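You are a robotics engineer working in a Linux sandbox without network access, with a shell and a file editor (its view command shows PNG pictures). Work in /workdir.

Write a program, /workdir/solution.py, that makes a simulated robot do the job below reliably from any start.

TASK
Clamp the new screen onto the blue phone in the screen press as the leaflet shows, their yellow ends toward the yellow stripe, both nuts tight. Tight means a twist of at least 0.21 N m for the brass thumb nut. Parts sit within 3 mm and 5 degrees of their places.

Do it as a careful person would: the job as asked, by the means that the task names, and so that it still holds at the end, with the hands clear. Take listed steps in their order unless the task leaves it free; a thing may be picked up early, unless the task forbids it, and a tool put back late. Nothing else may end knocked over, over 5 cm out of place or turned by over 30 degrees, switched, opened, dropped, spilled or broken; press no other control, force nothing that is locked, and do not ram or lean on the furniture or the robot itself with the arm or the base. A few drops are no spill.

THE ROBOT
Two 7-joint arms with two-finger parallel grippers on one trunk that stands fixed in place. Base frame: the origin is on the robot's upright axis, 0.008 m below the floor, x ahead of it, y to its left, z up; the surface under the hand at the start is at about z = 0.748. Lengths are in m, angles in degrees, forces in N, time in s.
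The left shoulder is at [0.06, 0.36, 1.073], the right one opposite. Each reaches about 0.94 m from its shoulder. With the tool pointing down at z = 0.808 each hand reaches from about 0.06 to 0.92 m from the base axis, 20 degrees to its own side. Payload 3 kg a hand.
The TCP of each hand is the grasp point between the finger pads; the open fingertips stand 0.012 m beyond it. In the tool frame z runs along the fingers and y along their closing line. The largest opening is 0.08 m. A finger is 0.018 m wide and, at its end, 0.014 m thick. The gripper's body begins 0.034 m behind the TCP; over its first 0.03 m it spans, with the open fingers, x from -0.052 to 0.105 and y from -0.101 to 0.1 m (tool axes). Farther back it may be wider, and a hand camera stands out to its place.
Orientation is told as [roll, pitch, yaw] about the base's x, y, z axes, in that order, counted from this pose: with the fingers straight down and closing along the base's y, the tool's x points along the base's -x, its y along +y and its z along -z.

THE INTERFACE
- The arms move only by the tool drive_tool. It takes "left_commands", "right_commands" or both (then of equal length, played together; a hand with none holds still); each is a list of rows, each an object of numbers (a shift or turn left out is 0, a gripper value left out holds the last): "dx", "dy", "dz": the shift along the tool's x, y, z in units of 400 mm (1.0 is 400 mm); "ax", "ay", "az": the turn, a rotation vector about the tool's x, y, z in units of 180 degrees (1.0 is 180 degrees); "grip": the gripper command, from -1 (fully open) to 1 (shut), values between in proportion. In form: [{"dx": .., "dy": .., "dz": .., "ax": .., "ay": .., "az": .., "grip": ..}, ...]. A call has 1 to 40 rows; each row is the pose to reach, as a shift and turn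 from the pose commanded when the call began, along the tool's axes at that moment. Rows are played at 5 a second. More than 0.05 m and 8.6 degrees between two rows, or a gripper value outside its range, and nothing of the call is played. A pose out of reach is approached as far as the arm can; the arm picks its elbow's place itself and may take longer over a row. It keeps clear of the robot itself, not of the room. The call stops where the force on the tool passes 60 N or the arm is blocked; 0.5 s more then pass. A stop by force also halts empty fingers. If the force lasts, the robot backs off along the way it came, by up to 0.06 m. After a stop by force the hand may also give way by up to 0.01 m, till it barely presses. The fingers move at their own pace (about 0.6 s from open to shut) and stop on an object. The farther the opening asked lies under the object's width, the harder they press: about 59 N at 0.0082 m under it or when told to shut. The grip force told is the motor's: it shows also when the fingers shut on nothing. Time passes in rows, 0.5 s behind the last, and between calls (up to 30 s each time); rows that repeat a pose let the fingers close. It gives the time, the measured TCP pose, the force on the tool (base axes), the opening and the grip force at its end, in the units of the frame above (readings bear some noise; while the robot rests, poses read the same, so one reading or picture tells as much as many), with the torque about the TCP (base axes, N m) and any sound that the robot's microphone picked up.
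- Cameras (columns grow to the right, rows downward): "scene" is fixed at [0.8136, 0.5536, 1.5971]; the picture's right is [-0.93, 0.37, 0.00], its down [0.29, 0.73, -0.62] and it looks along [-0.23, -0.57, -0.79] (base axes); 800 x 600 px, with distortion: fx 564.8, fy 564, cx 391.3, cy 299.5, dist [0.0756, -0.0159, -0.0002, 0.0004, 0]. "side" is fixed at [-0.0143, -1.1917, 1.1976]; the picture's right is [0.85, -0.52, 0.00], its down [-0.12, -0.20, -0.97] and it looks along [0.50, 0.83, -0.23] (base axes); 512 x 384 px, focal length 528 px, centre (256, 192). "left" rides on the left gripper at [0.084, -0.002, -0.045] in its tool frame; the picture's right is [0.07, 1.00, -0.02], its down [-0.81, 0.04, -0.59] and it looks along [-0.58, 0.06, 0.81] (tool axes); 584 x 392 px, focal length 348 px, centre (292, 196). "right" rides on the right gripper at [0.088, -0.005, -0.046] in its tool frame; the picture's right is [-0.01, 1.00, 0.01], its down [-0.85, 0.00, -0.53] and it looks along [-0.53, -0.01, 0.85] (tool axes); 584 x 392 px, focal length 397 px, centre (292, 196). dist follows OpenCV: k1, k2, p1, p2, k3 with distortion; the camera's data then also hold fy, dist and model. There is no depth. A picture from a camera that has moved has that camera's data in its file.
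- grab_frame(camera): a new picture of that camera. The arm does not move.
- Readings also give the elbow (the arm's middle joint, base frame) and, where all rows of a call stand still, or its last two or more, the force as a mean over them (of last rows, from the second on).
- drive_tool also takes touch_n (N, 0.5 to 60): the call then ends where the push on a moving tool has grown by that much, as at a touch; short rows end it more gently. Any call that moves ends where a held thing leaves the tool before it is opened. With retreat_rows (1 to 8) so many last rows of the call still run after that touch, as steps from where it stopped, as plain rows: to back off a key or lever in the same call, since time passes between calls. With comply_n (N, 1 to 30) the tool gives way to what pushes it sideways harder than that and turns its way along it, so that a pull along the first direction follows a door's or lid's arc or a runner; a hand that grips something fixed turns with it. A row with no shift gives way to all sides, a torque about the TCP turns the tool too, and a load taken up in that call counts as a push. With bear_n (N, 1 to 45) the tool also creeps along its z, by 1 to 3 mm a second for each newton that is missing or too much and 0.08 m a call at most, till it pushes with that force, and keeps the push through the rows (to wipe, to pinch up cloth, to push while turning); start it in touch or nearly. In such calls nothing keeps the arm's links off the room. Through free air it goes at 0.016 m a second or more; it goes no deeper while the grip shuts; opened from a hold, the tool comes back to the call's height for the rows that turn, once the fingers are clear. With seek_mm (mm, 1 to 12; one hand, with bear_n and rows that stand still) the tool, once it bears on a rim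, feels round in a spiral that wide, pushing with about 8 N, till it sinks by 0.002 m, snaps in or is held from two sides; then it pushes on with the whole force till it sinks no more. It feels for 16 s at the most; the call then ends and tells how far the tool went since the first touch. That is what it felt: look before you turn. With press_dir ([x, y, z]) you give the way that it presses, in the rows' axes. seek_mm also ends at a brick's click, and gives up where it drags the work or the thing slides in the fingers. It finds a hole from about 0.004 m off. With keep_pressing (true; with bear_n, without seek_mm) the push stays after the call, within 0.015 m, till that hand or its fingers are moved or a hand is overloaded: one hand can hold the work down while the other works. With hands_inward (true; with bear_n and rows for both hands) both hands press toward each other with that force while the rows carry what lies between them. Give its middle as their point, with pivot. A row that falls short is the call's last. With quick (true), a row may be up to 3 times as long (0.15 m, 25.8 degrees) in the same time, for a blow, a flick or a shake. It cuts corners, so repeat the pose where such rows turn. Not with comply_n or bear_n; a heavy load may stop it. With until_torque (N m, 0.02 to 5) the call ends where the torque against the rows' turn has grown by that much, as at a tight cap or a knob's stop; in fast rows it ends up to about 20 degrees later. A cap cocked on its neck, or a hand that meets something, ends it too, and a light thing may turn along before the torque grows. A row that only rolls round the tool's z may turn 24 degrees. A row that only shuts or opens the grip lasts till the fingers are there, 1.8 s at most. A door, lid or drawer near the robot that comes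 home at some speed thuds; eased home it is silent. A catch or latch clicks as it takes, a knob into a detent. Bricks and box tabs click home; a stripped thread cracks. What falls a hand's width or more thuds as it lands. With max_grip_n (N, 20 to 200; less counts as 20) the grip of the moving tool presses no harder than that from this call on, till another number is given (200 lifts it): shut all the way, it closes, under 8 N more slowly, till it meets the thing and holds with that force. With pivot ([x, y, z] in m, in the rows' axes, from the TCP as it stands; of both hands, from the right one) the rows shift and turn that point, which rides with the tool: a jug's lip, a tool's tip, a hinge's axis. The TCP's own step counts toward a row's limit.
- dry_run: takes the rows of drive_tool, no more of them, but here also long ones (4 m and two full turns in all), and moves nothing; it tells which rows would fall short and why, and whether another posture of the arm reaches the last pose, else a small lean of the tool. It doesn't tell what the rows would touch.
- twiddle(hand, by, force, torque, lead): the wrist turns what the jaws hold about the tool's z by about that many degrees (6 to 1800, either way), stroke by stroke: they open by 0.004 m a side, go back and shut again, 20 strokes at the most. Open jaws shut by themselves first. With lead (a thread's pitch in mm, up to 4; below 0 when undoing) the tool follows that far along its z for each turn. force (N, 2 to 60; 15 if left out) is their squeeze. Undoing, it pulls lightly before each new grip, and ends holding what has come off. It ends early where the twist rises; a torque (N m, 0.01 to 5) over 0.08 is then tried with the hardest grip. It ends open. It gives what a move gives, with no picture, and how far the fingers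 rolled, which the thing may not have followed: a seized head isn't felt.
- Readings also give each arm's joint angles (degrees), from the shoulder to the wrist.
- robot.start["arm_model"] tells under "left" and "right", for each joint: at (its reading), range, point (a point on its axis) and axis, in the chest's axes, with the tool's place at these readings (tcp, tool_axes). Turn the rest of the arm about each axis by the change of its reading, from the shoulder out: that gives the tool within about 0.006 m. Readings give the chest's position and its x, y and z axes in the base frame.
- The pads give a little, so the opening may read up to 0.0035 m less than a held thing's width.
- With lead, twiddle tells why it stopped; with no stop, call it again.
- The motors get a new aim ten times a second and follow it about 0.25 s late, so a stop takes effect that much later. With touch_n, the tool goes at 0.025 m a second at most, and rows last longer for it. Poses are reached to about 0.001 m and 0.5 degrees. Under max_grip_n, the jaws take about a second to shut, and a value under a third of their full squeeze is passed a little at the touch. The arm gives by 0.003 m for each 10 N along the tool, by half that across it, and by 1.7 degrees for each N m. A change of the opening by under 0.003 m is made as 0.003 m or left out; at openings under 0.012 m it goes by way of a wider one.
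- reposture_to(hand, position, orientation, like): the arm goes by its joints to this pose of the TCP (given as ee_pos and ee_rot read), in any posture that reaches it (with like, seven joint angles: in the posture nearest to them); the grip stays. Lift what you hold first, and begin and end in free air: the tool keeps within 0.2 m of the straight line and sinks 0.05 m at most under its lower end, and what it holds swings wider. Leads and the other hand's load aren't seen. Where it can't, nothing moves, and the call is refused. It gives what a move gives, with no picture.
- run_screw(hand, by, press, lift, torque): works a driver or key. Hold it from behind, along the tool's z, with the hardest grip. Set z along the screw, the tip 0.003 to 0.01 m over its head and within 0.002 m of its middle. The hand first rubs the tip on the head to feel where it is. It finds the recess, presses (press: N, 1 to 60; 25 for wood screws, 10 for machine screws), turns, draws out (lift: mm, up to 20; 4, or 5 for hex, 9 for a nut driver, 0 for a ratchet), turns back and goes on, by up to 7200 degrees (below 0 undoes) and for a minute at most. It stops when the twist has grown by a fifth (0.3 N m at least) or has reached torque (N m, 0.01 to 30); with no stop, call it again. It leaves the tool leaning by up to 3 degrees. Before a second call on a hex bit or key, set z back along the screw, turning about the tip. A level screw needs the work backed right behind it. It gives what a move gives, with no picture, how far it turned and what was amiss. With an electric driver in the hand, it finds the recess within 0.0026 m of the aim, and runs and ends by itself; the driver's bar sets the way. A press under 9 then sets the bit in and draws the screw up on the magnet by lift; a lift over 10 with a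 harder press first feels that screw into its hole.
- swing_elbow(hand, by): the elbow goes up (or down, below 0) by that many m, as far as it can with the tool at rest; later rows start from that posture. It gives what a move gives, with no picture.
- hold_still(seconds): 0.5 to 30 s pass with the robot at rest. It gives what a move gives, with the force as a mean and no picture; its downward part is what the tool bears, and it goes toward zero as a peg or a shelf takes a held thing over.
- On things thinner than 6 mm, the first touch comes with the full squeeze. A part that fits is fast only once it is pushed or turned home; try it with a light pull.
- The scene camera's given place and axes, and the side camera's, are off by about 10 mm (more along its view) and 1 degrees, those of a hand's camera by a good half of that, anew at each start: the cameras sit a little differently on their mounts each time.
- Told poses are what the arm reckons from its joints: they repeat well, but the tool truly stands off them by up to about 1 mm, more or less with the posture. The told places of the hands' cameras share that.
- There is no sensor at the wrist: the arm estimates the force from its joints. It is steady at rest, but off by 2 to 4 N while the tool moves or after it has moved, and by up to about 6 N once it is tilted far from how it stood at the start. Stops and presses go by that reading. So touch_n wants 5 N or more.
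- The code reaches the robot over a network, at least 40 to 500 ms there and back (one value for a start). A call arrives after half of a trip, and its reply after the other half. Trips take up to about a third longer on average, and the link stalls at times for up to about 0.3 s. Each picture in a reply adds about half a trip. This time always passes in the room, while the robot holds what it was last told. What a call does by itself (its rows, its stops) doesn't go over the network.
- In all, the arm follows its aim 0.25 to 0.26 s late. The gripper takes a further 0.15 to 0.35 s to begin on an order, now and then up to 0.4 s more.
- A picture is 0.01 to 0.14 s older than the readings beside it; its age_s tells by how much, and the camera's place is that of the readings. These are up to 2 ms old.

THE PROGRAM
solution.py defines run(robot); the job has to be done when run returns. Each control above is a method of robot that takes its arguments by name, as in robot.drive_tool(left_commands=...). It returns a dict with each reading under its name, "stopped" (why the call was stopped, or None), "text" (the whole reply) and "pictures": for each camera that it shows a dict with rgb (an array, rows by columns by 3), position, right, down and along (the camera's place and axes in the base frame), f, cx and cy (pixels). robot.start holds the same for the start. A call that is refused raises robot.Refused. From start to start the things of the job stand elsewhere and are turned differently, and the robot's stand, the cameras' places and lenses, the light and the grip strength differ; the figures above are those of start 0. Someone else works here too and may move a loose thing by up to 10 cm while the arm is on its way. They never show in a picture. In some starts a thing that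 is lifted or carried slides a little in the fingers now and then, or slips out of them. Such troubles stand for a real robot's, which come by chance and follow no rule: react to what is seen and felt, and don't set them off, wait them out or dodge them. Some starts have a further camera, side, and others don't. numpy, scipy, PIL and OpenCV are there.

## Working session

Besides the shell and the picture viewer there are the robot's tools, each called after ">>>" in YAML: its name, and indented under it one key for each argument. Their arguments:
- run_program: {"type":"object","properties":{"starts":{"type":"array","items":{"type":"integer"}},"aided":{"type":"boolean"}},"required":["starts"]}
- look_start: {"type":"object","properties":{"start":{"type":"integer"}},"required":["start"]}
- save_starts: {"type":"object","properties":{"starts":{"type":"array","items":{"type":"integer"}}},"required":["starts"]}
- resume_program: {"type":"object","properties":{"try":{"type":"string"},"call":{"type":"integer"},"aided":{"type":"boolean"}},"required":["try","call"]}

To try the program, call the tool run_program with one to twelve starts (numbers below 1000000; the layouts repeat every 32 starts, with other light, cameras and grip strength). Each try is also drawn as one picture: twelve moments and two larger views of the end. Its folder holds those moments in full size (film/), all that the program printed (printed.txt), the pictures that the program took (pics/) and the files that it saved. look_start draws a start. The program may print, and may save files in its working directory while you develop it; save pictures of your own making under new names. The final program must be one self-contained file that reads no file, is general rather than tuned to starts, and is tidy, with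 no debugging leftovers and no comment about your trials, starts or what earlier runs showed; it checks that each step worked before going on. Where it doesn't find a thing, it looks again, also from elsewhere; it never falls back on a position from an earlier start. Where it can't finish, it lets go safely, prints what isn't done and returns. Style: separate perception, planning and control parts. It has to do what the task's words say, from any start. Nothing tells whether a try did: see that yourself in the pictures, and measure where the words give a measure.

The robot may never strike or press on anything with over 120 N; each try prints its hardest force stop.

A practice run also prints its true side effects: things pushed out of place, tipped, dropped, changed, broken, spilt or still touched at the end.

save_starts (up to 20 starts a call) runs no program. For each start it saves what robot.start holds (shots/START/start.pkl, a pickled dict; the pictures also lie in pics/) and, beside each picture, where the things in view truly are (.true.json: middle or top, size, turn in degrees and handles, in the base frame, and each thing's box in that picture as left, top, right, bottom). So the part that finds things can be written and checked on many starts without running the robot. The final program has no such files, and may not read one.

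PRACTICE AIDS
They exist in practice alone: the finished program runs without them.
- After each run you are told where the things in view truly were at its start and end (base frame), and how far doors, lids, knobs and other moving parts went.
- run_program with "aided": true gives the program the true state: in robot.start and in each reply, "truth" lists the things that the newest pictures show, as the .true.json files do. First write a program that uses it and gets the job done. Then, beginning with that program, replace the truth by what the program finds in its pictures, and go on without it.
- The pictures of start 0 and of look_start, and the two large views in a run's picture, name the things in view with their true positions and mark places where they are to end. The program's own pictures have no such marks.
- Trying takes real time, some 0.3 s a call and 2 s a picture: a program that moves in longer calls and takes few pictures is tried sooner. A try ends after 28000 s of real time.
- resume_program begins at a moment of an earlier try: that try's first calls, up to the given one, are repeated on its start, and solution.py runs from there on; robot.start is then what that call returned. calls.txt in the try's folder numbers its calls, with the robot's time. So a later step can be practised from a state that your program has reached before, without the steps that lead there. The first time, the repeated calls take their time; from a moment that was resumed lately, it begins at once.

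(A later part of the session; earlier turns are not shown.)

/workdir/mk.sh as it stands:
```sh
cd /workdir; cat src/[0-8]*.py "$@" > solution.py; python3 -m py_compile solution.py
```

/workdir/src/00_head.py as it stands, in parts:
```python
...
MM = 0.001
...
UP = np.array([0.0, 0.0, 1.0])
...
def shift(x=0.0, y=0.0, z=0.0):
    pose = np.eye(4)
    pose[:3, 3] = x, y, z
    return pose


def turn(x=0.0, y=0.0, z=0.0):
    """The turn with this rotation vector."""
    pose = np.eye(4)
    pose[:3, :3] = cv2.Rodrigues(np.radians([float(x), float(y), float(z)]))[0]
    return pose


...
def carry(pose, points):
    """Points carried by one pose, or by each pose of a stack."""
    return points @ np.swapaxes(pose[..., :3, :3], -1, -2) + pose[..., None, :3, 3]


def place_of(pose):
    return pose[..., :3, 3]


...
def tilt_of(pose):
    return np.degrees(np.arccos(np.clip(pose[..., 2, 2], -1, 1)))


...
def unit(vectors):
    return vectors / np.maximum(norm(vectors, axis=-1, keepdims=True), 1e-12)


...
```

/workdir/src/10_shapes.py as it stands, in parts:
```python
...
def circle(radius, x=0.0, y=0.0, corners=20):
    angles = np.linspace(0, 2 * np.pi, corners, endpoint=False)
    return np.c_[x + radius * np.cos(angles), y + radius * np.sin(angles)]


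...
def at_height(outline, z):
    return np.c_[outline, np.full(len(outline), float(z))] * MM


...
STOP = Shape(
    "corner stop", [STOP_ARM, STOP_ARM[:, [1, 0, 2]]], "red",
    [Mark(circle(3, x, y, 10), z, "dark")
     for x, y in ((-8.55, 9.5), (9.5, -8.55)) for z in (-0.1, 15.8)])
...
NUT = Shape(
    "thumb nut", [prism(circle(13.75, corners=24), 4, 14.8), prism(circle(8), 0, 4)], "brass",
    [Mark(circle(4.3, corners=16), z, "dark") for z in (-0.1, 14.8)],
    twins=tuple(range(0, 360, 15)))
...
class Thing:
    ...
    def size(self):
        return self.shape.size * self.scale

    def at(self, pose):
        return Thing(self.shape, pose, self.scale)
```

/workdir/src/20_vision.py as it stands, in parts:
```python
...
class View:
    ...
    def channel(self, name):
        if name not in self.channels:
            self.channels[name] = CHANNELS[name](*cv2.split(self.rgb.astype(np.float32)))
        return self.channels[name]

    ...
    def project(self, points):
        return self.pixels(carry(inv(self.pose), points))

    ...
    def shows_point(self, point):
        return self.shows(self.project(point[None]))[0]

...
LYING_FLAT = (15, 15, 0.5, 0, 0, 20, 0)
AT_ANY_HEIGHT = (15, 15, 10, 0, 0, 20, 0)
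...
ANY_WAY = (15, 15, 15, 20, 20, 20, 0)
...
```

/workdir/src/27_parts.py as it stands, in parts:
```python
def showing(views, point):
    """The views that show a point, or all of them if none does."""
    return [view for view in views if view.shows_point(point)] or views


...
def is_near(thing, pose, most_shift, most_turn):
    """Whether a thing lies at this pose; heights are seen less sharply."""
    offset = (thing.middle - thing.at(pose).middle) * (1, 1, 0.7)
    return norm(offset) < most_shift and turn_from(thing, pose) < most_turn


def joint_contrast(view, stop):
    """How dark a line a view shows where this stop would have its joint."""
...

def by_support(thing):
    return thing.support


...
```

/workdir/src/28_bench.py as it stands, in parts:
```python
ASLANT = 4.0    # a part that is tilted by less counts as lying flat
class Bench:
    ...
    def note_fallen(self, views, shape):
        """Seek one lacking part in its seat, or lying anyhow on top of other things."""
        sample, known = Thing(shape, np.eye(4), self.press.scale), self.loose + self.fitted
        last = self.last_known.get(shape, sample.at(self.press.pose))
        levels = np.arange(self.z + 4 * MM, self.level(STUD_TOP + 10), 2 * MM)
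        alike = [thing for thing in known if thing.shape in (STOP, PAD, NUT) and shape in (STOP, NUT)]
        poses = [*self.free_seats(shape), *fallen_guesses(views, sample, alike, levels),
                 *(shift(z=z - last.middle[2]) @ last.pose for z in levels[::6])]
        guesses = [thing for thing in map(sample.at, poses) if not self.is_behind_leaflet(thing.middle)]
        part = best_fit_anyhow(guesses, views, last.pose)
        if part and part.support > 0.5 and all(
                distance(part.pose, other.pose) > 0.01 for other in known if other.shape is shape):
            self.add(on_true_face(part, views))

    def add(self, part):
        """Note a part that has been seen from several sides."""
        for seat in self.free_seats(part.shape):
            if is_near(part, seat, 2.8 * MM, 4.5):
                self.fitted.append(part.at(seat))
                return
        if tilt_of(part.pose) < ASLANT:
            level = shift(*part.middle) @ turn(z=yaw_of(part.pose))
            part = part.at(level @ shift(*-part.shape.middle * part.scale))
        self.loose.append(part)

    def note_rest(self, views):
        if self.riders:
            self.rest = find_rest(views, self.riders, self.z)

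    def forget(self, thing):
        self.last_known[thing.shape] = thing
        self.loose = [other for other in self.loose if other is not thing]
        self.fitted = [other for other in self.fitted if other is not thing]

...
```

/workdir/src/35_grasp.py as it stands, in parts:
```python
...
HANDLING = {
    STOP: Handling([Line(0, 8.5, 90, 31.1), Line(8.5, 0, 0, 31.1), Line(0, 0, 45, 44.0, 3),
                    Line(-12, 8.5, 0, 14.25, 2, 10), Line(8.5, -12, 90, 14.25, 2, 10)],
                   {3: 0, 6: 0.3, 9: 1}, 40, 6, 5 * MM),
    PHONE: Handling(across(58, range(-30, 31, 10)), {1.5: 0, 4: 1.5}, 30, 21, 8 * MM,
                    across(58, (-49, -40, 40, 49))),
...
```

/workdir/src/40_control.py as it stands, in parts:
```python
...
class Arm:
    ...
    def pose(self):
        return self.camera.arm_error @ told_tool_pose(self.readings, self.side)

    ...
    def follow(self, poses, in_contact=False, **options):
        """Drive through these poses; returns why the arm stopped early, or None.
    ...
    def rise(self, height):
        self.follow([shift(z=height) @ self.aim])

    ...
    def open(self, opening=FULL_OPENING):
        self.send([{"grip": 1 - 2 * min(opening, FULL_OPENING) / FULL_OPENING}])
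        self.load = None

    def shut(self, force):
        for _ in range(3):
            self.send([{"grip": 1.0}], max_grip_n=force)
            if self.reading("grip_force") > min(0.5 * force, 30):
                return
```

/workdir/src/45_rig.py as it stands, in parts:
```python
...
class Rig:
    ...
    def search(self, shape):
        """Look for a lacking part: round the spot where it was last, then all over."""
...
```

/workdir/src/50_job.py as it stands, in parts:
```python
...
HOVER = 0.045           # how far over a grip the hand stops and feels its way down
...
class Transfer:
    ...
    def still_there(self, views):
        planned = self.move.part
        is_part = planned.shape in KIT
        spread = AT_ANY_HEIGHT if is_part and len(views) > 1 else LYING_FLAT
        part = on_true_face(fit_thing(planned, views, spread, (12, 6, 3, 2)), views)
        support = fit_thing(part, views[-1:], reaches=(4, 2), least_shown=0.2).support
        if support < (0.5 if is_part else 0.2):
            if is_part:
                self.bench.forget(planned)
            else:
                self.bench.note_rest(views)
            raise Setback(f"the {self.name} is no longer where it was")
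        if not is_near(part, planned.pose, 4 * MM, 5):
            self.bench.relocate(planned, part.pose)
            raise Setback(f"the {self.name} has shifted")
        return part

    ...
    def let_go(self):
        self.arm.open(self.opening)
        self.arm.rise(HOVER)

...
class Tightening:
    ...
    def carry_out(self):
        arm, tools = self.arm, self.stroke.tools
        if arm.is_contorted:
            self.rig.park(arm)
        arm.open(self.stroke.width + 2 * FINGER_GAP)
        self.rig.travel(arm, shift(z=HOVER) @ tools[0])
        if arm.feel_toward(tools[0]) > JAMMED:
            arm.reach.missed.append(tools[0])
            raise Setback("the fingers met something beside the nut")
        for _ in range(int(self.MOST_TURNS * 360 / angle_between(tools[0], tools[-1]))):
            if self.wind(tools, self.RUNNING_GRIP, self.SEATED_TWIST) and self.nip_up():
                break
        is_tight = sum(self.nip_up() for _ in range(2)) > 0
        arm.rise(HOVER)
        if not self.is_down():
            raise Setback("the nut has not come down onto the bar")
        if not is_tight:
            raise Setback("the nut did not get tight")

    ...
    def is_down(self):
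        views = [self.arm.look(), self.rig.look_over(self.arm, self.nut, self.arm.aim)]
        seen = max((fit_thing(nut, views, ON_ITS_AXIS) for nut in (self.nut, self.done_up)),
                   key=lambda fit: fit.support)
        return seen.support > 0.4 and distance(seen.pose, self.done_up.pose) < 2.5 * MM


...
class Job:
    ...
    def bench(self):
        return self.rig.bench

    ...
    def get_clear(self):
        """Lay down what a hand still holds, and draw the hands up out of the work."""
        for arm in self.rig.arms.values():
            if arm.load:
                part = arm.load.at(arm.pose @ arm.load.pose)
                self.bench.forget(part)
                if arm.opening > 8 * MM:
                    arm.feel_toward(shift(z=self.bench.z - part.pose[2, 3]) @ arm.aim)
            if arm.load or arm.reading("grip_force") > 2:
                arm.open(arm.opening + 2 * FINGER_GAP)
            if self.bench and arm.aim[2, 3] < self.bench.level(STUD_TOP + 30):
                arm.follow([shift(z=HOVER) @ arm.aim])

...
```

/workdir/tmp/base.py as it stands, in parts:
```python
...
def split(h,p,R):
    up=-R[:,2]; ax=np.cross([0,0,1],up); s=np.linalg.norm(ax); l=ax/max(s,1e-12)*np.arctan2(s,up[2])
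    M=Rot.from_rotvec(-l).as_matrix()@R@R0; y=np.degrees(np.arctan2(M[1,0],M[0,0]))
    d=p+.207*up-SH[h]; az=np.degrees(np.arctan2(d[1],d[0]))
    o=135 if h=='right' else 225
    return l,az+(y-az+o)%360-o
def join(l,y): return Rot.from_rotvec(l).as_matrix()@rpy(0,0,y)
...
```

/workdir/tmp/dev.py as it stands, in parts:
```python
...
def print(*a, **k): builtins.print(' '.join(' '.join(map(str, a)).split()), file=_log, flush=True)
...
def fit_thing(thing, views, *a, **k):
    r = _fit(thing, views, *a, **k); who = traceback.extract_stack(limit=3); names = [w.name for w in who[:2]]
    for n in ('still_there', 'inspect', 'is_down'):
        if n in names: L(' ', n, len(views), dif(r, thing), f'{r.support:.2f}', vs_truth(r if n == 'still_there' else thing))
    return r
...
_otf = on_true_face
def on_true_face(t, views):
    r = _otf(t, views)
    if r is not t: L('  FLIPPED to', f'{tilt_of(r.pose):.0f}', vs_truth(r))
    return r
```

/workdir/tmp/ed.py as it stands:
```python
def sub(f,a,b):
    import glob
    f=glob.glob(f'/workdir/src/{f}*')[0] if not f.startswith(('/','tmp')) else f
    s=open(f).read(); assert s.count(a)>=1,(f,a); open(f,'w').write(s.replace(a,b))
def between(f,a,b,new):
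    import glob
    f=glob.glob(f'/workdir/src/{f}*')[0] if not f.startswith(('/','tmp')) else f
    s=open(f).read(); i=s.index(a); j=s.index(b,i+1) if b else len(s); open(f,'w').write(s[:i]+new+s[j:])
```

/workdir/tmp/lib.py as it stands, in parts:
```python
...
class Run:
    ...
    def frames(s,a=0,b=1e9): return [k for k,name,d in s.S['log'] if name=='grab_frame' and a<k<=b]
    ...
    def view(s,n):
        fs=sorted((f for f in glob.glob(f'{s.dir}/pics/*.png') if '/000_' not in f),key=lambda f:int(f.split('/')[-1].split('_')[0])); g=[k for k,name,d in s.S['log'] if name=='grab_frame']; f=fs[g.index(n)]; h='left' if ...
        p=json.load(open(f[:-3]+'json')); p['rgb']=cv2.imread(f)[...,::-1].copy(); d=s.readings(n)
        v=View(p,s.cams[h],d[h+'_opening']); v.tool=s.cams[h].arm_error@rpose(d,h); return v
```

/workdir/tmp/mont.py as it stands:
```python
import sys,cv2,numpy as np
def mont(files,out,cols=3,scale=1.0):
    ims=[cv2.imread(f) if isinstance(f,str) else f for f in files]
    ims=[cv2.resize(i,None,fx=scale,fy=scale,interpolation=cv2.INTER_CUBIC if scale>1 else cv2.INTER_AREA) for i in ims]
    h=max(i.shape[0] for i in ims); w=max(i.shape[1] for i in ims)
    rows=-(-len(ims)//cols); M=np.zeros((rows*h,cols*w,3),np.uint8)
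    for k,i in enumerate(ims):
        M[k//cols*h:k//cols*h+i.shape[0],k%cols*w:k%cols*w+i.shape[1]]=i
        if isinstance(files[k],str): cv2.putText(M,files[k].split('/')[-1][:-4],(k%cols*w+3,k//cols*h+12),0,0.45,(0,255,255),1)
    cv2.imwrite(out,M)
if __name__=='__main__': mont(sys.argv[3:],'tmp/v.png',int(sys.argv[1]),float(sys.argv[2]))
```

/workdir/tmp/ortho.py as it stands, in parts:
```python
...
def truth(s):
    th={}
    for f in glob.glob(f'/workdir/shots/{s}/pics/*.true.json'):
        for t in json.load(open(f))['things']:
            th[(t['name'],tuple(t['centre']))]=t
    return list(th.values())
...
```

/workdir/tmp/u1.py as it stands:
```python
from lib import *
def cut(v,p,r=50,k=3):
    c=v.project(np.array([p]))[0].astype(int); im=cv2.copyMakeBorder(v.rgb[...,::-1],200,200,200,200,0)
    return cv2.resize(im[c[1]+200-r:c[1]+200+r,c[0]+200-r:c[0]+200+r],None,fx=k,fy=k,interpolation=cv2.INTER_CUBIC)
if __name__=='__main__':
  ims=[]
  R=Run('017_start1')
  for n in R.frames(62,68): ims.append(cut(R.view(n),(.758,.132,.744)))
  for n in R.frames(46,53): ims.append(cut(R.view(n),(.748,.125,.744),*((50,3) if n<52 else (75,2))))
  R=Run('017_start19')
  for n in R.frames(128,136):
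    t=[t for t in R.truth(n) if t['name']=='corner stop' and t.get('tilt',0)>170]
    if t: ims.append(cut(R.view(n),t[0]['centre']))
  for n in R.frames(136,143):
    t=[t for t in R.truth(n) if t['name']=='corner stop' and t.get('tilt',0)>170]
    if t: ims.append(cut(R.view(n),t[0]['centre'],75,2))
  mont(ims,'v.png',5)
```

>>> run_program:
  starts: [67,69,70,72,74,78,79,81]
  aided: true

```text
start 67: the program ran to its end; ended at 607 s after 369 calls; force stops 0; side effects: none; picture: runs/019_start67/film.png
truly, at the start (base frame, m): corner stop middle [0.695, 0.387, 0.751], turned 82.0 degrees; corner stop middle [0.673, 0.272, 0.751], turned 82.0 degrees; corner stop middle [0.615, 0.197, 0.751], turned 86.0 degrees; corner stop middle [0.74, 0.497, 0.751], turned -169.0 degrees; screenless blue phone middle [0.564, -0.047, 0.765], turned 53.0 degrees; new white screen middle [0.664, -0.095, 0.762], turned -115.0 degrees; red press pad middle [0.596, -0.315, 0.748], turned -75.0 degrees; black pressure bar middle [0.544, 0.153, 0.748], turned 152.0 degrees; brass thumb nut middle [0.836, 0.372, 0.751], turned 61.0 degrees; brass thumb nut middle [0.785, 0.466, 0.751], turned 114.0 degrees; cotton bud pot middle [0.529, 0.436, 0.79], turned -87.0 degrees; ribbed parts rest middle [0.625, -0.076, 0.752], turned -118.0 degrees; steel thumb screw middle [0.689, -0.46, 0.763], turned -96.0 degrees; cleaning alcohol bottle middle [0.414, -0.416, 0.814], turned -117.0 degrees; steel thumb screw middle [0.683, -0.512, 0.763], turned -96.0 degrees; new green battery pack middle [0.56, -0.49, 0.749], turned -75.0 degrees
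truly, at the end (base frame, m): corner stop middle [0.807, 0.177, 0.768], turned -6.0 degrees; corner stop middle [0.736, 0.059, 0.768], turned 174.0 degrees; corner stop middle [0.793, 0.052, 0.768], turned -95.0 degrees; corner stop middle [0.75, 0.184, 0.768], turned 83.0 degrees; screenless blue phone middle [0.771, 0.118, 0.763], turned -96.0 degrees; new white screen middle [0.771, 0.118, 0.769], turned -96.0 degrees; red press pad middle [0.771, 0.117, 0.776], turned -96.0 degrees; black pressure bar middle [0.772, 0.119, 0.786], turned -96.0 degrees; brass thumb nut middle [0.783, 0.219, 0.806], turned 132.0 degrees; brass thumb nut middle [0.761, 0.017, 0.806], turned 178.0 degrees; cleaning alcohol bottle middle [0.414, -0.416, 0.814], turned -117.0 degrees; cotton bud pot middle [0.529, 0.436, 0.79], turned -87.0 degrees; new green battery pack middle [0.56, -0.49, 0.749], turned -75.0 degrees; yellow battery cover middle [0.514, -0.638, 0.749], turned -93.0 degrees; steel thumb screw middle [0.689, -0.46, 0.763], turned -96.0 degrees; steel thumb screw middle [0.683, -0.512, 0.763], turned -96.0 degrees

start 69: the program ran to its end; ended at 1090 s after 563 calls; force stops 0; side effects: none; picture: runs/019_start69/film.png
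truly, at the start (base frame, m): corner stop middle [0.567, 0.137, 0.749], turned -174.0 degrees; corner stop middle [0.636, 0.377, 0.749], turned 29.0 degrees; corner stop middle [0.847, 0.277, 0.749], turned 106.0 degrees; corner stop middle [0.784, 0.406, 0.749], turned -175.0 degrees; screenless blue phone middle [0.689, -0.199, 0.762], turned 92.0 degrees; new white screen middle [0.779, -0.2, 0.759], turned -89.0 degrees; red press pad middle [0.531, 0.256, 0.746], turned 60.0 degrees; black pressure bar middle [0.644, 0.107, 0.746], turned -101.0 degrees; brass thumb nut middle [0.711, 0.125, 0.748], turned 157.0 degrees; brass thumb nut middle [0.734, 0.27, 0.748], turned -97.0 degrees; cotton bud pot middle [0.456, 0.411, 0.788], turned -114.0 degrees; cleaning alcohol bottle middle [0.562, -0.219, 0.811], turned -11.0 degrees; ribbed parts rest middle [0.736, -0.197, 0.749], turned -88.0 degrees
truly, at the end (base frame, m): corner stop middle [0.838, 0.122, 0.766], turned -6.0 degrees; corner stop middle [0.767, -0.001, 0.766], turned 175.0 degrees; corner stop middle [0.779, 0.127, 0.766], turned 84.0 degrees; corner stop middle [0.826, -0.006, 0.766], turned -94.0 degrees; screenless blue phone middle [0.802, 0.06, 0.761], turned -95.0 degrees; new white screen middle [0.802, 0.06, 0.767], turned -96.0 degrees; red press pad middle [0.803, 0.06, 0.774], turned 85.0 degrees; black pressure bar middle [0.803, 0.06, 0.785], turned 85.0 degrees; brass thumb nut middle [0.794, -0.043, 0.806], turned 163.0 degrees; brass thumb nut middle [0.813, 0.164, 0.806], turned 40.0 degrees; cotton bud pot middle [0.456, 0.411, 0.788], turned -114.0 degrees; cleaning alcohol bottle middle [0.562, -0.219, 0.811], turned -11.0 degrees; new green battery pack middle [0.606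, -0.509, 0.746], turned -114.0 degrees

start 70: the program ran to its end; ended at 943 s after 569 calls; force stops 0; side effects: none; picture: runs/019_start70/film.png
truly, at the start (base frame, m): corner stop middle [0.649, 0.073, 0.75], turned 58.0 degrees; corner stop middle [0.792, 0.091, 0.75], turned 47.0 degrees; corner stop middle [0.843, 0.249, 0.75], turned -172.0 degrees; corner stop middle [0.713, 0.235, 0.75], turned 145.0 degrees; screenless blue phone middle [0.706, -0.392, 0.764], turned 97.0 degrees; new white screen middle [0.797, -0.366, 0.761], turned -80.0 degrees; red press pad middle [0.395, -0.321, 0.747], turned 155.0 degrees; black pressure bar middle [0.568, -0.012, 0.747], turned -83.0 degrees; brass thumb nut middle [0.465, 0.086, 0.749], turned 171.0 degrees; brass thumb nut middle [0.602, 0.211, 0.749], turned -121.0 degrees; cleaning alcohol bottle middle [0.527, 0.355, 0.812], turned 70.0 degrees; ribbed parts rest middle [0.757, -0.375, 0.75], turned -81.0 degrees
truly, at the end (base frame, m): corner stop middle [0.713, -0.027, 0.767], turned 90.0 degrees; corner stop middle [0.771, -0.157, 0.767], turned -90.0 degrees; corner stop middle [0.711, -0.156, 0.767], turned 179.0 degrees; corner stop middle [0.772, -0.028, 0.767], turned -1.0 degrees; screenless blue phone middle [0.742, -0.092, 0.762], turned -91.0 degrees; new white screen middle [0.742, -0.091, 0.768], turned -91.0 degrees; red press pad middle [0.742, -0.092, 0.775], turned -90.0 degrees; black pressure bar middle [0.742, -0.092, 0.786], turned -90.0 degrees; brass thumb nut middle [0.741, -0.196, 0.806], turned 81.0 degrees; brass thumb nut middle [0.743, 0.012, 0.806], turned -28.0 degrees; cleaning alcohol bottle middle [0.527, 0.355, 0.812], turned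 70.0 degrees

start 72: the program ran to its end; ended at 718 s after 383 calls; force stops 0; side effects: none; picture: runs/019_start72/film.png
truly, at the start (base frame, m): corner stop middle [0.718, 0.257, 0.755], turned -116.0 degrees; corner stop middle [0.694, 0.322, 0.755], turned -155.0 degrees; corner stop middle [0.563, 0.11, 0.755], turned 52.0 degrees; corner stop middle [0.856, 0.401, 0.755], turned -32.0 degrees; screenless blue phone middle [0.589, -0.206, 0.771], turned 77.0 degrees; new white screen middle [0.677, -0.226, 0.768], turned 87.0 degrees; red press pad middle [0.308, -0.246, 0.752], turned -106.0 degrees; black pressure bar middle [0.451, 0.107, 0.752], turned 128.0 degrees; brass thumb nut middle [0.626, 0.275, 0.755], turned -139.0 degrees; brass thumb nut middle [0.595, 0.02, 0.755], turned -68.0 degrees; ribbed parts rest middle [0.636, -0.217, 0.757], turned -103.0 degrees
truly, at the end (base frame, m): corner stop middle [0.704, 0.048, 0.771], turned 86.0 degrees; corner stop middle [0.693, -0.074, 0.771], turned 176.0 degrees; corner stop middle [0.749, -0.079, 0.771], turned -96.0 degrees; corner stop middle [0.76, 0.043, 0.771], turned -5.0 degrees; screenless blue phone middle [0.727, -0.016, 0.767], turned -95.0 degrees; new white screen middle [0.726, -0.015, 0.773], turned -96.0 degrees; red press pad middle [0.726, -0.015, 0.779], turned -96.0 degrees; black pressure bar middle [0.726, -0.016, 0.79], turned -95.0 degrees; brass thumb nut middle [0.717, -0.114, 0.811], turned -24.0 degrees; brass thumb nut middle [0.735, 0.082, 0.811], turned -58.0 degrees; new green battery pack middle [0.481, -0.63, 0.754], turned -119.0 degrees; steel thumb screw middle [0.653, -0.595, 0.768], turned -95.0 degrees; ribbed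 parts rest middle [0.637, -0.217, 0.757], turned -103.0 degrees; steel thumb screw middle [0.648, -0.648, 0.768], turned -95.0 degrees

start 74: the program ran to its end; ended at 1404 s after 699 calls; force stops 0; side effects: none; picture: runs/019_start74/film.png
truly, at the start (base frame, m): corner stop middle [0.633, -0.155, 0.756], turned 72.0 degrees; corner stop middle [0.496, 0.005, 0.756], turned -152.0 degrees; corner stop middle [0.708, -0.037, 0.756], turned -34.0 degrees; corner stop middle [0.788, 0.092, 0.756], turned 2.0 degrees; screenless blue phone middle [0.609, -0.296, 0.771], turned -113.0 degrees; new white screen middle [0.715, -0.329, 0.768], turned 65.0 degrees; red press pad middle [0.53, -0.536, 0.753], turned 167.0 degrees; black pressure bar middle [0.621, 0.041, 0.753], turned -72.0 degrees; brass thumb nut middle [0.771, 0.172, 0.755], turned 48.0 degrees; brass thumb nut middle [0.58, 0.211, 0.755], turned 136.0 degrees; cotton bud pot middle [0.469, -0.396, 0.795], turned -65.0 degrees; ribbed parts rest middle [0.667, -0.318, 0.757], turned -107.0 degrees; cleaning alcohol bottle middle [0.877, 0.311, 0.819], turned -46.0 degrees
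truly, at the end (base frame, m): corner stop middle [0.831, -0.165, 0.771], turned -93.0 degrees; corner stop middle [0.836, -0.044, 0.771], turned -2.0 degrees; corner stop middle [0.776, -0.162, 0.771], turned 178.0 degrees; corner stop middle [0.78, -0.042, 0.771], turned 88.0 degrees; screenless blue phone middle [0.806, -0.103, 0.768], turned -92.0 degrees; new white screen middle [0.807, -0.104, 0.773], turned -93.0 degrees; red press pad middle [0.806, -0.104, 0.779], turned 88.0 degrees; black pressure bar middle [0.806, -0.103, 0.789], turned -92.0 degrees; brass thumb nut middle [0.802, -0.2, 0.81], turned 32.0 degrees; brass thumb nut middle [0.81, -0.007, 0.81], turned -47.0 degrees; cotton bud pot middle [0.469, -0.396, 0.795], turned -65.0 degrees; ribbed parts rest middle [0.667, -0.318, 0.757], turned -107.0 degrees

start 78: the program ran to its end; ended at 841 s after 465 calls; force stops 0; side effects: none; picture: runs/019_start78/film.png
truly, at the start (base frame, m): corner stop middle [0.631, -0.065, 0.743], turned -132.0 degrees; corner stop middle [0.767, 0.25, 0.743], turned -36.0 degrees; corner stop middle [0.614, 0.0, 0.743], turned 33.0 degrees; corner stop middle [0.743, 0.164, 0.743], turned -11.0 degrees; screenless blue phone middle [0.625, -0.317, 0.756], turned 103.0 degrees; new white screen middle [0.734, -0.301, 0.753], turned 108.0 degrees; red press pad middle [0.337, -0.257, 0.739], turned -65.0 degrees; black pressure bar middle [0.519, -0.007, 0.739], turned -90.0 degrees; brass thumb nut middle [0.718, 0.126, 0.742], turned -112.0 degrees; brass thumb nut middle [0.86, 0.329, 0.742], turned 44.0 degrees; leaflet middle [0.929, -0.038, 0.87], turned -98.0 degrees; ribbed parts rest middle [0.687, -0.311, 0.743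], turned -79.0 degrees
truly, at the end (base frame, m): corner stop middle [0.706, -0.12, 0.76], turned 175.0 degrees; corner stop middle [0.716, 0.008, 0.76], turned 86.0 degrees; corner stop middle [0.766, -0.125, 0.76], turned -93.0 degrees; corner stop middle [0.776, 0.004, 0.76], turned -5.0 degrees; screenless blue phone middle [0.741, -0.058, 0.755], turned -95.0 degrees; new white screen middle [0.741, -0.059, 0.761], turned -95.0 degrees; red press pad middle [0.741, -0.057, 0.768], turned -94.0 degrees; black pressure bar middle [0.741, -0.058, 0.779], turned 86.0 degrees; brass thumb nut middle [0.733, -0.162, 0.802], turned -107.0 degrees; brass thumb nut middle [0.749, 0.046, 0.802], turned -111.0 degrees; new green battery pack middle [0.578, -0.623, 0.74], turned -118.0 degrees; ribbed parts rest middle [0.687, -0.311, 0.743], turned -79.0 degrees

start 79: the program ran to its end; ended at 829 s after 421 calls; force stops 0; side effects: none; picture: runs/019_start79/film.png
truly, at the start (base frame, m): corner stop middle [0.665, 0.274, 0.74], turned 18.0 degrees; corner stop middle [0.599, 0.286, 0.74], turned -159.0 degrees; corner stop middle [0.653, 0.361, 0.74], turned -153.0 degrees; corner stop middle [0.611, 0.186, 0.74], turned 89.0 degrees; screenless blue phone middle [0.694, -0.222, 0.754], turned 69.0 degrees; new white screen middle [0.793, -0.247, 0.752], turned -86.0 degrees; red press pad middle [0.354, 0.05, 0.736], turned -57.0 degrees; black pressure bar middle [0.524, 0.101, 0.736], turned 78.0 degrees; brass thumb nut middle [0.792, 0.329, 0.739], turned -167.0 degrees; brass thumb nut middle [0.59, 0.071, 0.739], turned -54.0 degrees; ribbed parts rest middle [0.749, -0.24, 0.741], turned -95.0 degrees
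truly, at the end (base frame, m): corner stop middle [0.736, -0.039, 0.756], turned -174.0 degrees; corner stop middle [0.718, 0.084, 0.756], turned 98.0 degrees; corner stop middle [0.775, 0.092, 0.756], turned 8.0 degrees; corner stop middle [0.793, -0.031, 0.756], turned -81.0 degrees; screenless blue phone middle [0.756, 0.026, 0.752], turned -82.0 degrees; new white screen middle [0.756, 0.026, 0.757], turned -81.0 degrees; red press pad middle [0.756, 0.027, 0.764], turned 99.0 degrees; black pressure bar middle [0.756, 0.026, 0.775], turned -82.0 degrees; brass thumb nut middle [0.741, 0.126, 0.796], turned -8.0 degrees; brass thumb nut middle [0.77, -0.073, 0.796], turned 135.0 degrees

start 81: the program ran to its end; ended at 1055 s after 592 calls; force stops 0; side effects: none; picture: runs/019_start81/film.png
truly, at the start (base frame, m): corner stop middle [0.675, 0.361, 0.739], turned -12.0 degrees; corner stop middle [0.622, 0.376, 0.739], turned -90.0 degrees; corner stop middle [0.607, 0.158, 0.739], turned 92.0 degrees; corner stop middle [0.717, 0.322, 0.739], turned 153.0 degrees; screenless blue phone middle [0.664, -0.12, 0.754], turned -105.0 degrees; new white screen middle [0.76, -0.146, 0.751], turned 75.0 degrees; red press pad middle [0.399, -0.162, 0.736], turned 144.0 degrees; black pressure bar middle [0.506, 0.275, 0.736], turned 30.0 degrees; brass thumb nut middle [0.843, 0.434, 0.738], turned -124.0 degrees; brass thumb nut middle [0.817, 0.281, 0.738], turned 126.0 degrees; cleaning alcohol bottle middle [0.44, 0.475, 0.802], turned 27.0 degrees; ribbed parts rest middle [0.715, -0.134, 0.741], turned -105.0 degrees
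truly, at the end (base frame, m): corner stop middle [0.737, 0.022, 0.754], turned -179.0 degrees; corner stop middle [0.734, 0.137, 0.754], turned 92.0 degrees; corner stop middle [0.79, 0.023, 0.754], turned -89.0 degrees; corner stop middle [0.787, 0.138, 0.754], turned 2.0 degrees; screenless blue phone middle [0.762, 0.08, 0.75], turned -88.0 degrees; new white screen middle [0.762, 0.08, 0.755], turned -89.0 degrees; red press pad middle [0.762, 0.08, 0.761], turned 92.0 degrees; black pressure bar middle [0.762, 0.08, 0.771], turned 92.0 degrees; brass thumb nut middle [0.765, -0.013, 0.789], turned 2.0 degrees; brass thumb nut middle [0.759, 0.173, 0.789], turned -81.0 degrees; cleaning alcohol bottle middle [0.44, 0.475, 0.802], turned 27.0 degrees; new green battery pack middle [0.66, -0.553, 0.737], turned -82.0 degrees
```

```bash
cd /workdir; cat > tmp/e.py <<'E'
import sys,glob,re,pickle
for d in sorted(glob.glob(f'/workdir/runs/{sys.argv[1]}*')):
    out=[]
    for l in open(d+'/log.txt'):
        n=re.match(r'\[(\d+)',l); n=n and n[1]
        if 'MOVE' in l: cur=re.search(r'(stop|phone|screen|pad|bar|nut|rest|tighten)',l)[1]; k=re.search(r'MOVE (set aside|push|slide)',l); out+=[f'{k[1][:4].strip()}-{cur}'] if k else []
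        if 'INJECT' in l: out.append(f'|{n} drop {cur}')
        if 'anyhow' in l: m=re.search(r'\] (\d\.\d\d) tilt (\d+)(?: T \[(.*?)\].*tilt (\S+))?',l); out.append(f'seen {m[1][1:]} {m[2]}/{m[4]}'+(f' ERR[{m[3]}]' if m[3] and max(abs(float(x)) for x in m[3].split())>4 else '') if m else 'unseen')
        if 'FLIPPED' in l: out.append('flip'+re.search(r'to (\d+)',l)[1])
        if 'Setback' in l and 'injected' not in l: out.append(f'<{last} '+l[9:].strip().replace('the ','').replace('stopped: ','')[:48]+'>')
        if 'reposture' in l or 'Stopped' in l or 'Error' in l: out.append(l.strip()[:120])
        last=n or locals().get('last')
    print(d.split('/')[-1][9:],' '.join(out))
E
python3 tmp/e.py 019
```

```text
67 |62 drop stop seen .99 1/0 |82 drop stop seen .95 18/21 set-stop |197 drop phone seen .00 10/10 set-phone |273 drop pad seen .77 2/0 |298 drop bar seen .82 1/0 |320 drop nut seen .93 2/0
69 |61 drop stop seen .88 1/180 flip179 set-stop seen .89 90/90 set-stop seen .98 2/0 |143 drop stop seen .99 2/0 <199 left arm stopped in row 6 (left hand): held thin> seen .98 90/90 set-stop |279 drop phone seen .00 12/13 set-phone |374 drop bar seen .82 1/0 |395 drop nut seen .94 140/140 set-nut seen .83 91/90 set-nut seen .90 7/0 set-nut |489 drop nut seen .86 9/0 set-nut
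70 |58 drop stop seen .94 1/0 |82 drop stop seen .96 1/0 set-stop |201 drop screen seen .96 11/10 set-screen |273 drop bar seen .98 2/0 |314 drop nut seen .84 5/0 set-nut <336 left arm stopped in row 7 (left hand): held thin> seen .90 179/180 set-nut <348 thumb nut is no longer where it was> seen .89 179/None set-nut seen .81 89/90 set-nut seen .91 6/0 set-nut |436 drop nut seen .82 9/None set-nut seen .83 178/None set-nut seen .89 89/90 set-nut seen .90 1/0
72 |116 drop stop seen .96 3/180 flip177 set-stop seen .00 89/90 set-stop seen .97 3/0 |207 drop phone seen .00 0/0 |246 drop pad seen .99 26/26 set-pad <265 right arm stopped in row 1 (right hand): held th> seen .99 13/13 set-pad |324 drop bar seen .80 0/0 |351 drop nut seen .85 1/0
74 |143 drop phone seen .00 0/0 |166 drop screen seen .97 0/0 |187 drop pad seen .96 10/10 set-pad |244 drop bar seen .77 2/0 <275 thumb nut is no longer where it was> seen .98 0/0 |298 drop nut seen .78 4/0 set-nut |343 drop nut seen .77 9/None set-nut seen .93 5/None set-nut seen .94 6/None set-nut seen .68 25/180 set-nut <451 thumb nut is no longer where it was> seen .63 24/180 set-nut seen .90 6/180 set-nut seen .90 6/None set-nut seen .86 5/None set-nut <535 thumb nut is no longer where it was> seen .94 6/None set-nut seen .88 7/180 set-nut seen .94 6/None set-nut <601 fingers met something beside thumb nut> set-nut <613 left arm stopped in row 12 (left hand): held thi> seen .74 91/90 set-nut seen .93 3/0 <661 right arm stopped in row 3 (right hand): held th> seen .99 2/0 seen .69 0/0
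78 |61 drop stop seen .96 179/180 set-stop seen .95 90/90 ERR[-0.4 -0.1 -4.2] set-stop seen .99 1/0 |132 drop stop seen .86 3/0 |271 drop pad seen .96 4/0 push-pad <349 thumb nut is no longer where it was> seen .85 7/0 set-nut <368 left arm stopped in row 6 (left hand): held thin> seen .01 11/0 ERR[ 63.1 -79.3 27. ] seen .99 178/180 set-nut seen .82 89/90 set-nut |452 drop nut seen .82 1/0
79 |62 drop stop seen .92 91/90 set-stop seen .98 0/0 |133 drop stop seen .98 1/0 <189 corner stop is no longer where it was> seen .99 2/0 |229 drop phone seen .00 14/14 set-phone <250 left arm stopped in row 12 (left hand): held thi> seen .00 0/0 |290 drop screen seen .98 0/0 |313 drop pad seen .99 10/8 set-pad
81 <60 left arm stopped in row 7 (left hand): held thin> seen .94 178/180 set-stop seen .92 90/90 set-stop |123 drop stop seen .95 2/0 |185 drop stop seen .75 3/180 flip177 set-stop <202 corner stop is no longer where it was> seen .87 177/180 set-stop seen .90 89/90 set-stop |338 drop pad seen .68 1/0 |361 drop bar seen .95 0/0 seen .75 1/0 |428 drop nut seen .82 178/180 set-nut seen .78 90/90 set-nut seen .90 5/0 set-nut |521 drop nut seen .73 9/180 set-nut seen .96 3/180 seen .74 3/180
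```

```bash
cd /workdir/tmp; cat > u3.py <<'E'
from u1 import *
data=[]
for d in sorted(glob.glob('../runs/019*')+glob.glob('../runs/017_start19')+glob.glob('../runs/016*')):
    R=Run(d.split('/')[-1]); B=R.B; ns=sorted(R.S['snaps'])
    for a,b in zip(ns,ns[1:]):
        if len(R.S['snaps'][a]['fitted'])<8: continue
        fr=R.frames(a,b); search=f'[{a} ' in ''.join(l for l in open(d+'/log.txt') if 'SEARCH' in l)
        fr=fr[:3] if search else fr[:2]
        if len(fr)<2: continue
        vs=[R.view(n) for n in fr]; T=[t for n in fr for t in R.truth(n) if t['name']=='brass thumb nut']
        if not T: continue
        t=min(T,key=lambda t:norm(vs[0].project(np.array([t['centre']]))[0]-vs[0].centre))
        if norm(vs[0].project(np.array([t['centre']]))[0]-vs[0].centre)<150 and all(v.shows_point(np.array(t['centre'])) for v in vs[:2]) and (t.get('tilt',0)<5 or t['tilt']>175):
            data.append(dict(run=d[-11:],a=a,fr=fr,search=search,t=t,sc=B.press.scale,z=B.z))
pickle.dump(data,open('nutdata.pkl','wb')); print(len(data),sum(x['t'].get('tilt',0)>90 for x in data))
ims=[]
for k in (1,0):
  seen=set()
  for x in data:
    if (x['t'].get('tilt',0)>90)==k and (x['run'],x['search']) not in seen and x['run'][-2:] in ('74','81','70'):
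        seen.add((x['run'],x['search'])); R=Run(x['run'])
        for n in x['fr'][-2:] if not x['search'] else x['fr'][:1]:
            v=R.view(n); r=int(.022*v.focal[0]/norm(place_of(v.pose)-x['t']['centre'])); ims.append(cut(v,x['t']['centre'],r,90/r))
mont(ims,'v.png',9)
E
python3 u3.py
```

```text
80 16
```

View /workdir/tmp/v.png

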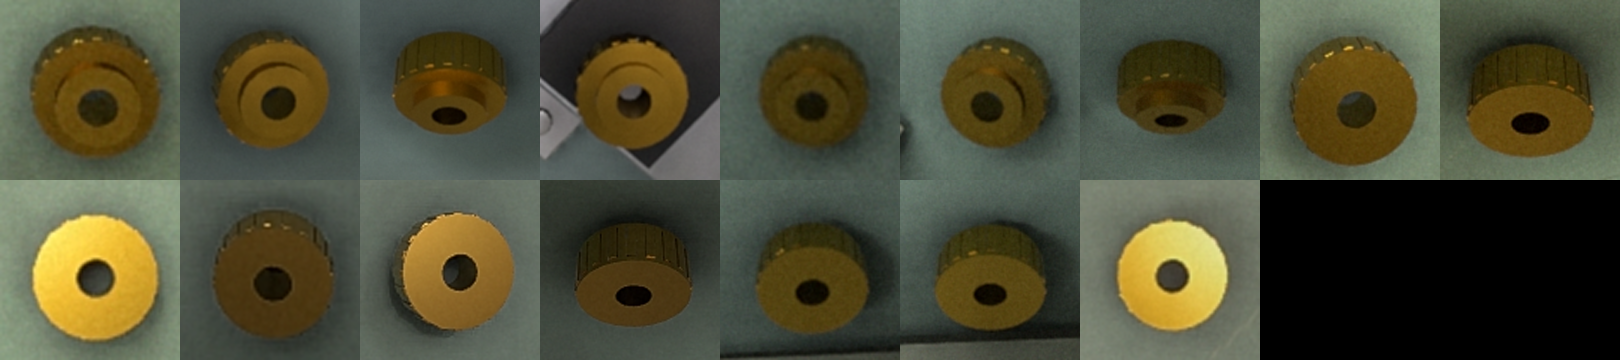

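```bash
cd /workdir/tmp; cat > u4.py <<'E'
from u1 import *
def rough(v,t):
    top=14.8 if t.pose[2,2]>0 else 0
    P=np.array([at_height(circle(r,corners=24),top) for r in np.arange(6,11.1,.5)]); u=v.project(carry(t.model,P)).astype(np.float32)
    b=cv2.blur(cv2.remap(v.channel('light'),u[...,0],u[...,1],cv2.INTER_LINEAR),(3,2))
    return np.percentile(np.ptp(b,axis=0),75)/b.mean()
Rs={}; out={0:[],1:[]}
for x in pickle.load(open('nutdata.pkl','rb')):
    r=x['run'].strip('/'); R=Rs.setdefault(r,None) or Run(r); Rs[r]=R; c=np.array(x['t']['centre']); vs=[R.view(n) for n in x['fr']]
    t=Thing(NUT,shift(*c[:2],c[2]-.0074),x['sc']); fl=t.at(t.pose@shift(z=t.size[2])@turn(x=180))
    up=max((fit_thing(t.at(shift(z=dz)@t.pose),vs,AT_ANY_HEIGHT) for dz in (0,-.004)),key=by_support); dn=max((fit_thing(fl.at(shift(z=dz)@fl.pose),vs,AT_ANY_HEIGHT) for dz in (0,.004)),key=by_support)
    out[int(x['t'].get('tilt',0)>90)].append((x['search'],up.support-dn.support,np.mean([rough(v,up) for v in vs]),np.mean([rough(v,dn) for v in vs]),min(rough(v,up) for v in vs),max(rough(v,up) for v in vs)))
for k in (0,1):
    o=np.array(out[k],float)
    for s in (0,1): print('down' if k else 'up','search' if s else 'sizeup',(o[:,0]==s).sum(),*[np.percentile(o[o[:,0]==s,j],[0,50,100]).round(2) for j in range(1,6)])
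E
python3 u4.py
```

```text
up sizeup 49 [-0.02  0.18  0.26] [0.02 0.05 0.21] [0.07 0.21 0.55] [0.01 0.03 0.08] [0.02 0.07 0.38]
up search 15 [0.03 0.08 0.23] [0.03 0.07 0.12] [0.04 0.08 0.24] [0.01 0.04 0.06] [0.03 0.11 0.29]
down sizeup 9 [-0.3  -0.19 -0.14] [0.25 0.52 0.57] [0.2  0.27 0.51] [0.19 0.45 0.56] [0.31 0.56 0.76]
down search 7 [-0.24 -0.06  0.02] [0.13 0.19 0.27] [0.13 0.18 0.28] [0.09 0.11 0.24] [0.18 0.28 0.33]
```

```bash
cd /workdir && PYTHONPATH=tmp python3 - <<'E'
from ed import *
between('27','def on_true_face','def by_support','''def levelled(part):
    """The part laid level on the nearer of its faces."""
    normal = part.pose[:3, 2] * (1 if part.pose[2, 2] > 0 else -1)
    back = turn(*unit(np.cross(normal, UP)) * np.degrees(np.arccos(min(normal[2], 1))))
    return replace(part, pose=shift(*part.middle) @ back @ shift(*-part.middle) @ part.pose)


def turned_over(part):
    return part.at(part.pose @ shift(z=part.size[2]) @ turn(x=180) @ turn(z=-90))


def on_true_face(part, views):
    """Stops and nuts look much the same when turned over: make sure which way this one lies."""
    def level_fit(nut):
        return max((fit_thing(nut.at(shift(z=dz * MM) @ levelled(nut).pose), views, AT_ANY_HEIGHT)
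                    for dz in (-4, 0, 4)), key=by_support)

    over = turned_over(part)
    if part.shape is STOP:
        evidence = sum(joint_contrast(view, over) - joint_contrast(view, part) for view in views)
        return fit_thing(over, views, ANY_WAY) if evidence > 4 else part
    if part.shape is NUT:
        handicaps = {level_fit(part): 0, level_fit(over): 0.04, part: 0.15}
        return max(handicaps, key=lambda nut: nut.support - handicaps[nut])
    return part


''')
between('28','''        if tilt_of(part.pose) < ASLANT:''','''    def note_rest''','''        self.loose.append(levelled(part) if tilt_of(part.pose) < ASLANT else part)

''')
sub('28','''self.add(on_true_face(part, views))''','''self.add(on_true_face(part, showing(views, part.middle)))''')
between('50','''        spread = AT_ANY_HEIGHT if is_part''','''        support = ''','''        if is_part and len(views) > 1:
            part = on_true_face(fit_thing(planned, views, AT_ANY_HEIGHT, (12, 6, 3, 2)), views)
        else:
            part = fit_thing(planned, views, LYING_FLAT, (12, 6, 3, 2))
''')
E
grep -n '^\[34[0-9] \|^\[35[0-9] ' runs/019_start70/log.txt | cut -c1-150 | head -8; grep  '^\[36[5-9] \|^\[3[7-9][0-9] ' runs/019_start78/log.txt | cut -c1-150 | head -8;  grep  '^\[59[0-9] \|^\[60[0-3] ' runs/019_start74/log.txt | cut -c1-150 | head -12
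```

```text
198:[345 t562] anyhow 134 3 2s [58.1 23.6 75. ] 0.90 tilt 179 T [-0.1 0. -0.8] yaw -23 tilt 180
199:[345 t562] lacking 0 free 2
200:[345 t562] MOVE set aside left thumb nut [58.1 23.6 75. ] [57.4 12. 74.3] w29 cost 41.5 tilt 25 lean 109 drop 18.7
201:[348 t568] still_there 1 [ 2.3 1.7 -0. 0. 0. 0. ] 0.05 T [-33.4 -76.7 -0.8] yaw -10 tilt 180
202:[348 t568] still_there 1 [-1.2 0.4 -0. 0. 0. 0. ] 0.08 T [-32.2 -77.1 -0.8] yaw -10 tilt 180
204:[349 t570] SEARCH thumb nut
205:[356 t585] anyhow 134 3 2s [55. 16.1 75.1] 0.89 tilt 179
206:[356 t585] lacking 0 free 2
[365 t659] holds -1.2 33.5
[366 t659] in_hand [-0.2 0.1 -0.1 -0.1 -3.9 0.3] 0.79 T [-0.6 0.5 -0.2] yaw 14 tilt 0
[368 t662] stop: in row 6 (left hand): the held thing left the tool; the commanded pose is now the
[369 t665] stop: in row 12 (left hand): the force on the tool changed by as much as was asked; the
[369 t665] feel 8.7 [-2.1 2.2 0.5]
[371 t667] SEARCH thumb nut
[377 t676] anyhow 7 3 0s [68.6 12.5 77.5] 0.01 tilt 11 T [ 63.1 -79.3 27. ] yaw 41 tilt 0
[386 t696] anyhow 58 6 1s [81.4 18.5 74.2] 0.99 tilt 178 T [-0.1 -0.2 0.1] yaw 10 tilt 180
[595 t1183] anyhow 133 3 2s [70.6 17. 75.3] 0.94 tilt 6
[595 t1183] lacking 0 free 1
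[595 t1183] MOVE set aside left thumb nut [70.6 17. 75.3] [70.6 17. 74.8] w27 cost 2.9 tilt 5 lean 0 drop 0.1
[598 t1192] still_there 1 [-0.1 0.3 -0.4 0. 0. 0. ] 0.82
[598 t1192] still_there 1 [ 0. 0. -0.4 0. 0. 0. ] 0.88
[600 t1195] still_there 2 [ 0.1 0.1 -3.1 0. 0. 0. ] 0.72
[600 t1195] still_there 1 [ 0.4 -0.7 -0.5 0. 0. 0. ] 0.74
[601 t1199] stop: in row 14 (left hand): the force on the tool changed by as much as was asked; the
[601 t1199] feel 3.3 [-0.2 -0.5 1.9]
[602 t1200] MOVE set aside left thumb nut [70.6 17. 75.3] [70.6 17. 74.8] w28 cost 3.2 tilt 12 lean 0 drop 0.0
```

```bash
cd /workdir/tmp; cat > sl.py <<'E'
from lib import *
for d in sorted(glob.glob(f'../runs/{sys.argv[1]}*')):
    R=Run(d.split('/')[-1]); log=[x for x in R.S['log'] if 'left_opening' in x[2]]
    for i,(n,name,r) in enumerate(log):
        if r.get('stopped') and 'left the tool' in r['stopped']:
            h='left' if '(left' in r['stopped'] else 'right'
            print(d[-11:],n,[(x[0],round(x[2][h+'_opening']*1000,1),round(x[2][h+'_grip_force']),round((x[2][h+'_ee_pos'][2]-R.B.z)*1000)) for x in log[i-1:i+3]], r['stopped'][60:200] if n==368 else '')
E
python3 sl.py 019
```

```text
019_start69 199 [(198, 32.2, 42, 35), (199, 0.0, 30, 135), (200, 8.1, 0, 135), (201, 8.1, 0, 145)] 
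019_start70 336 [(335, 28.9, 34, 30), (336, 0.0, 26, 60), (337, 8.1, 0, 60), (338, 8.1, 0, 106)] 
019_start70 435 [(434, 28.9, 34, 31), (435, 0.0, 27, 131), (436, 4.1, 0, 131), (437, 4.1, 0, 151)] 
019_start72 265 [(263, 47.8, 12, 17), (265, 31.0, 15, 20), (266, 30.1, 18, 20), (267, 37.1, 0, 19)] 
019_start74 613 [(612, 26.7, 31, 59), (613, 21.8, 0, 37), (614, 9.9, 38, 37), (615, 16.8, 0, 37)] 
019_start74 661 [(660, 26.4, 30, 31), (661, 16.7, 0, 91), (662, 0.0, 0, 27), (663, 8.0, 0, 27)] 
019_start78 368 [(367, 29.1, 33, 29), (368, 11.5, 0, 61), (369, 0.0, 1, 26), (370, 8.0, 0, 26)] the commanded pose is now the measured one
019_start79 132 [(131, 31.3, 31, 32), (132, 0.0, 21, 92), (133, 4.0, 0, 92), (134, 4.0, 0, 112)] 
019_start79 250 [(249, 58.7, 30, 55), (250, 0.0, 24, 132), (251, 7.9, 0, 132), (252, 7.9, 0, 132)] 
019_start79 312 [(311, 56.9, 18, 31), (312, 38.5, 0, 91), (313, 42.8, 0, 91), (314, 42.8, 0, 111)] 
019_start81 60 [(59, 28.8, 40, 30), (60, 20.7, 0, 91), (61, 0.0, 15, 28), (62, 7.9, 0, 28)] 
019_start81 520 [(519, 25.0, 29, 30), (520, 6.5, 0, 90), (521, 10.0, 0, 91), (522, 10.0, 0, 110)] 
```

```bash
cd /workdir && PYTHONPATH=tmp python3 - <<'E'
from ed import *
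sub('50','''                self.bench.forget(part)
                if arm.opening > 8 * MM:''','''                self.bench.forget(part)
                arm.shut(HANDLING[part.shape].force)
                if arm.opening > 8 * MM:''')
sub('50','''f"the {self.name} has shifted"''','''f"the {self.name} does not lie as it seemed to"''')
sub('50','''        if not self.is_down():
''','''        if not self.is_down():
            self.bench.forget(self.nut)
''')
sub('50','arm.follow([shift(z=HOVER) @ arm.aim])','arm.rise(HOVER)')
sub('28','''            if is_near(part, seat, 2.8 * MM, 4.5):''','''            run_down = min(part.pose[2, 3] - seat[2, 3], 0) if part.shape is NUT else 0
            if is_near(part, shift(z=run_down) @ seat, 2.8 * MM, 4.5):''')
E
sh mk.sh tmp/dev.py
```

```text
(no output)
```

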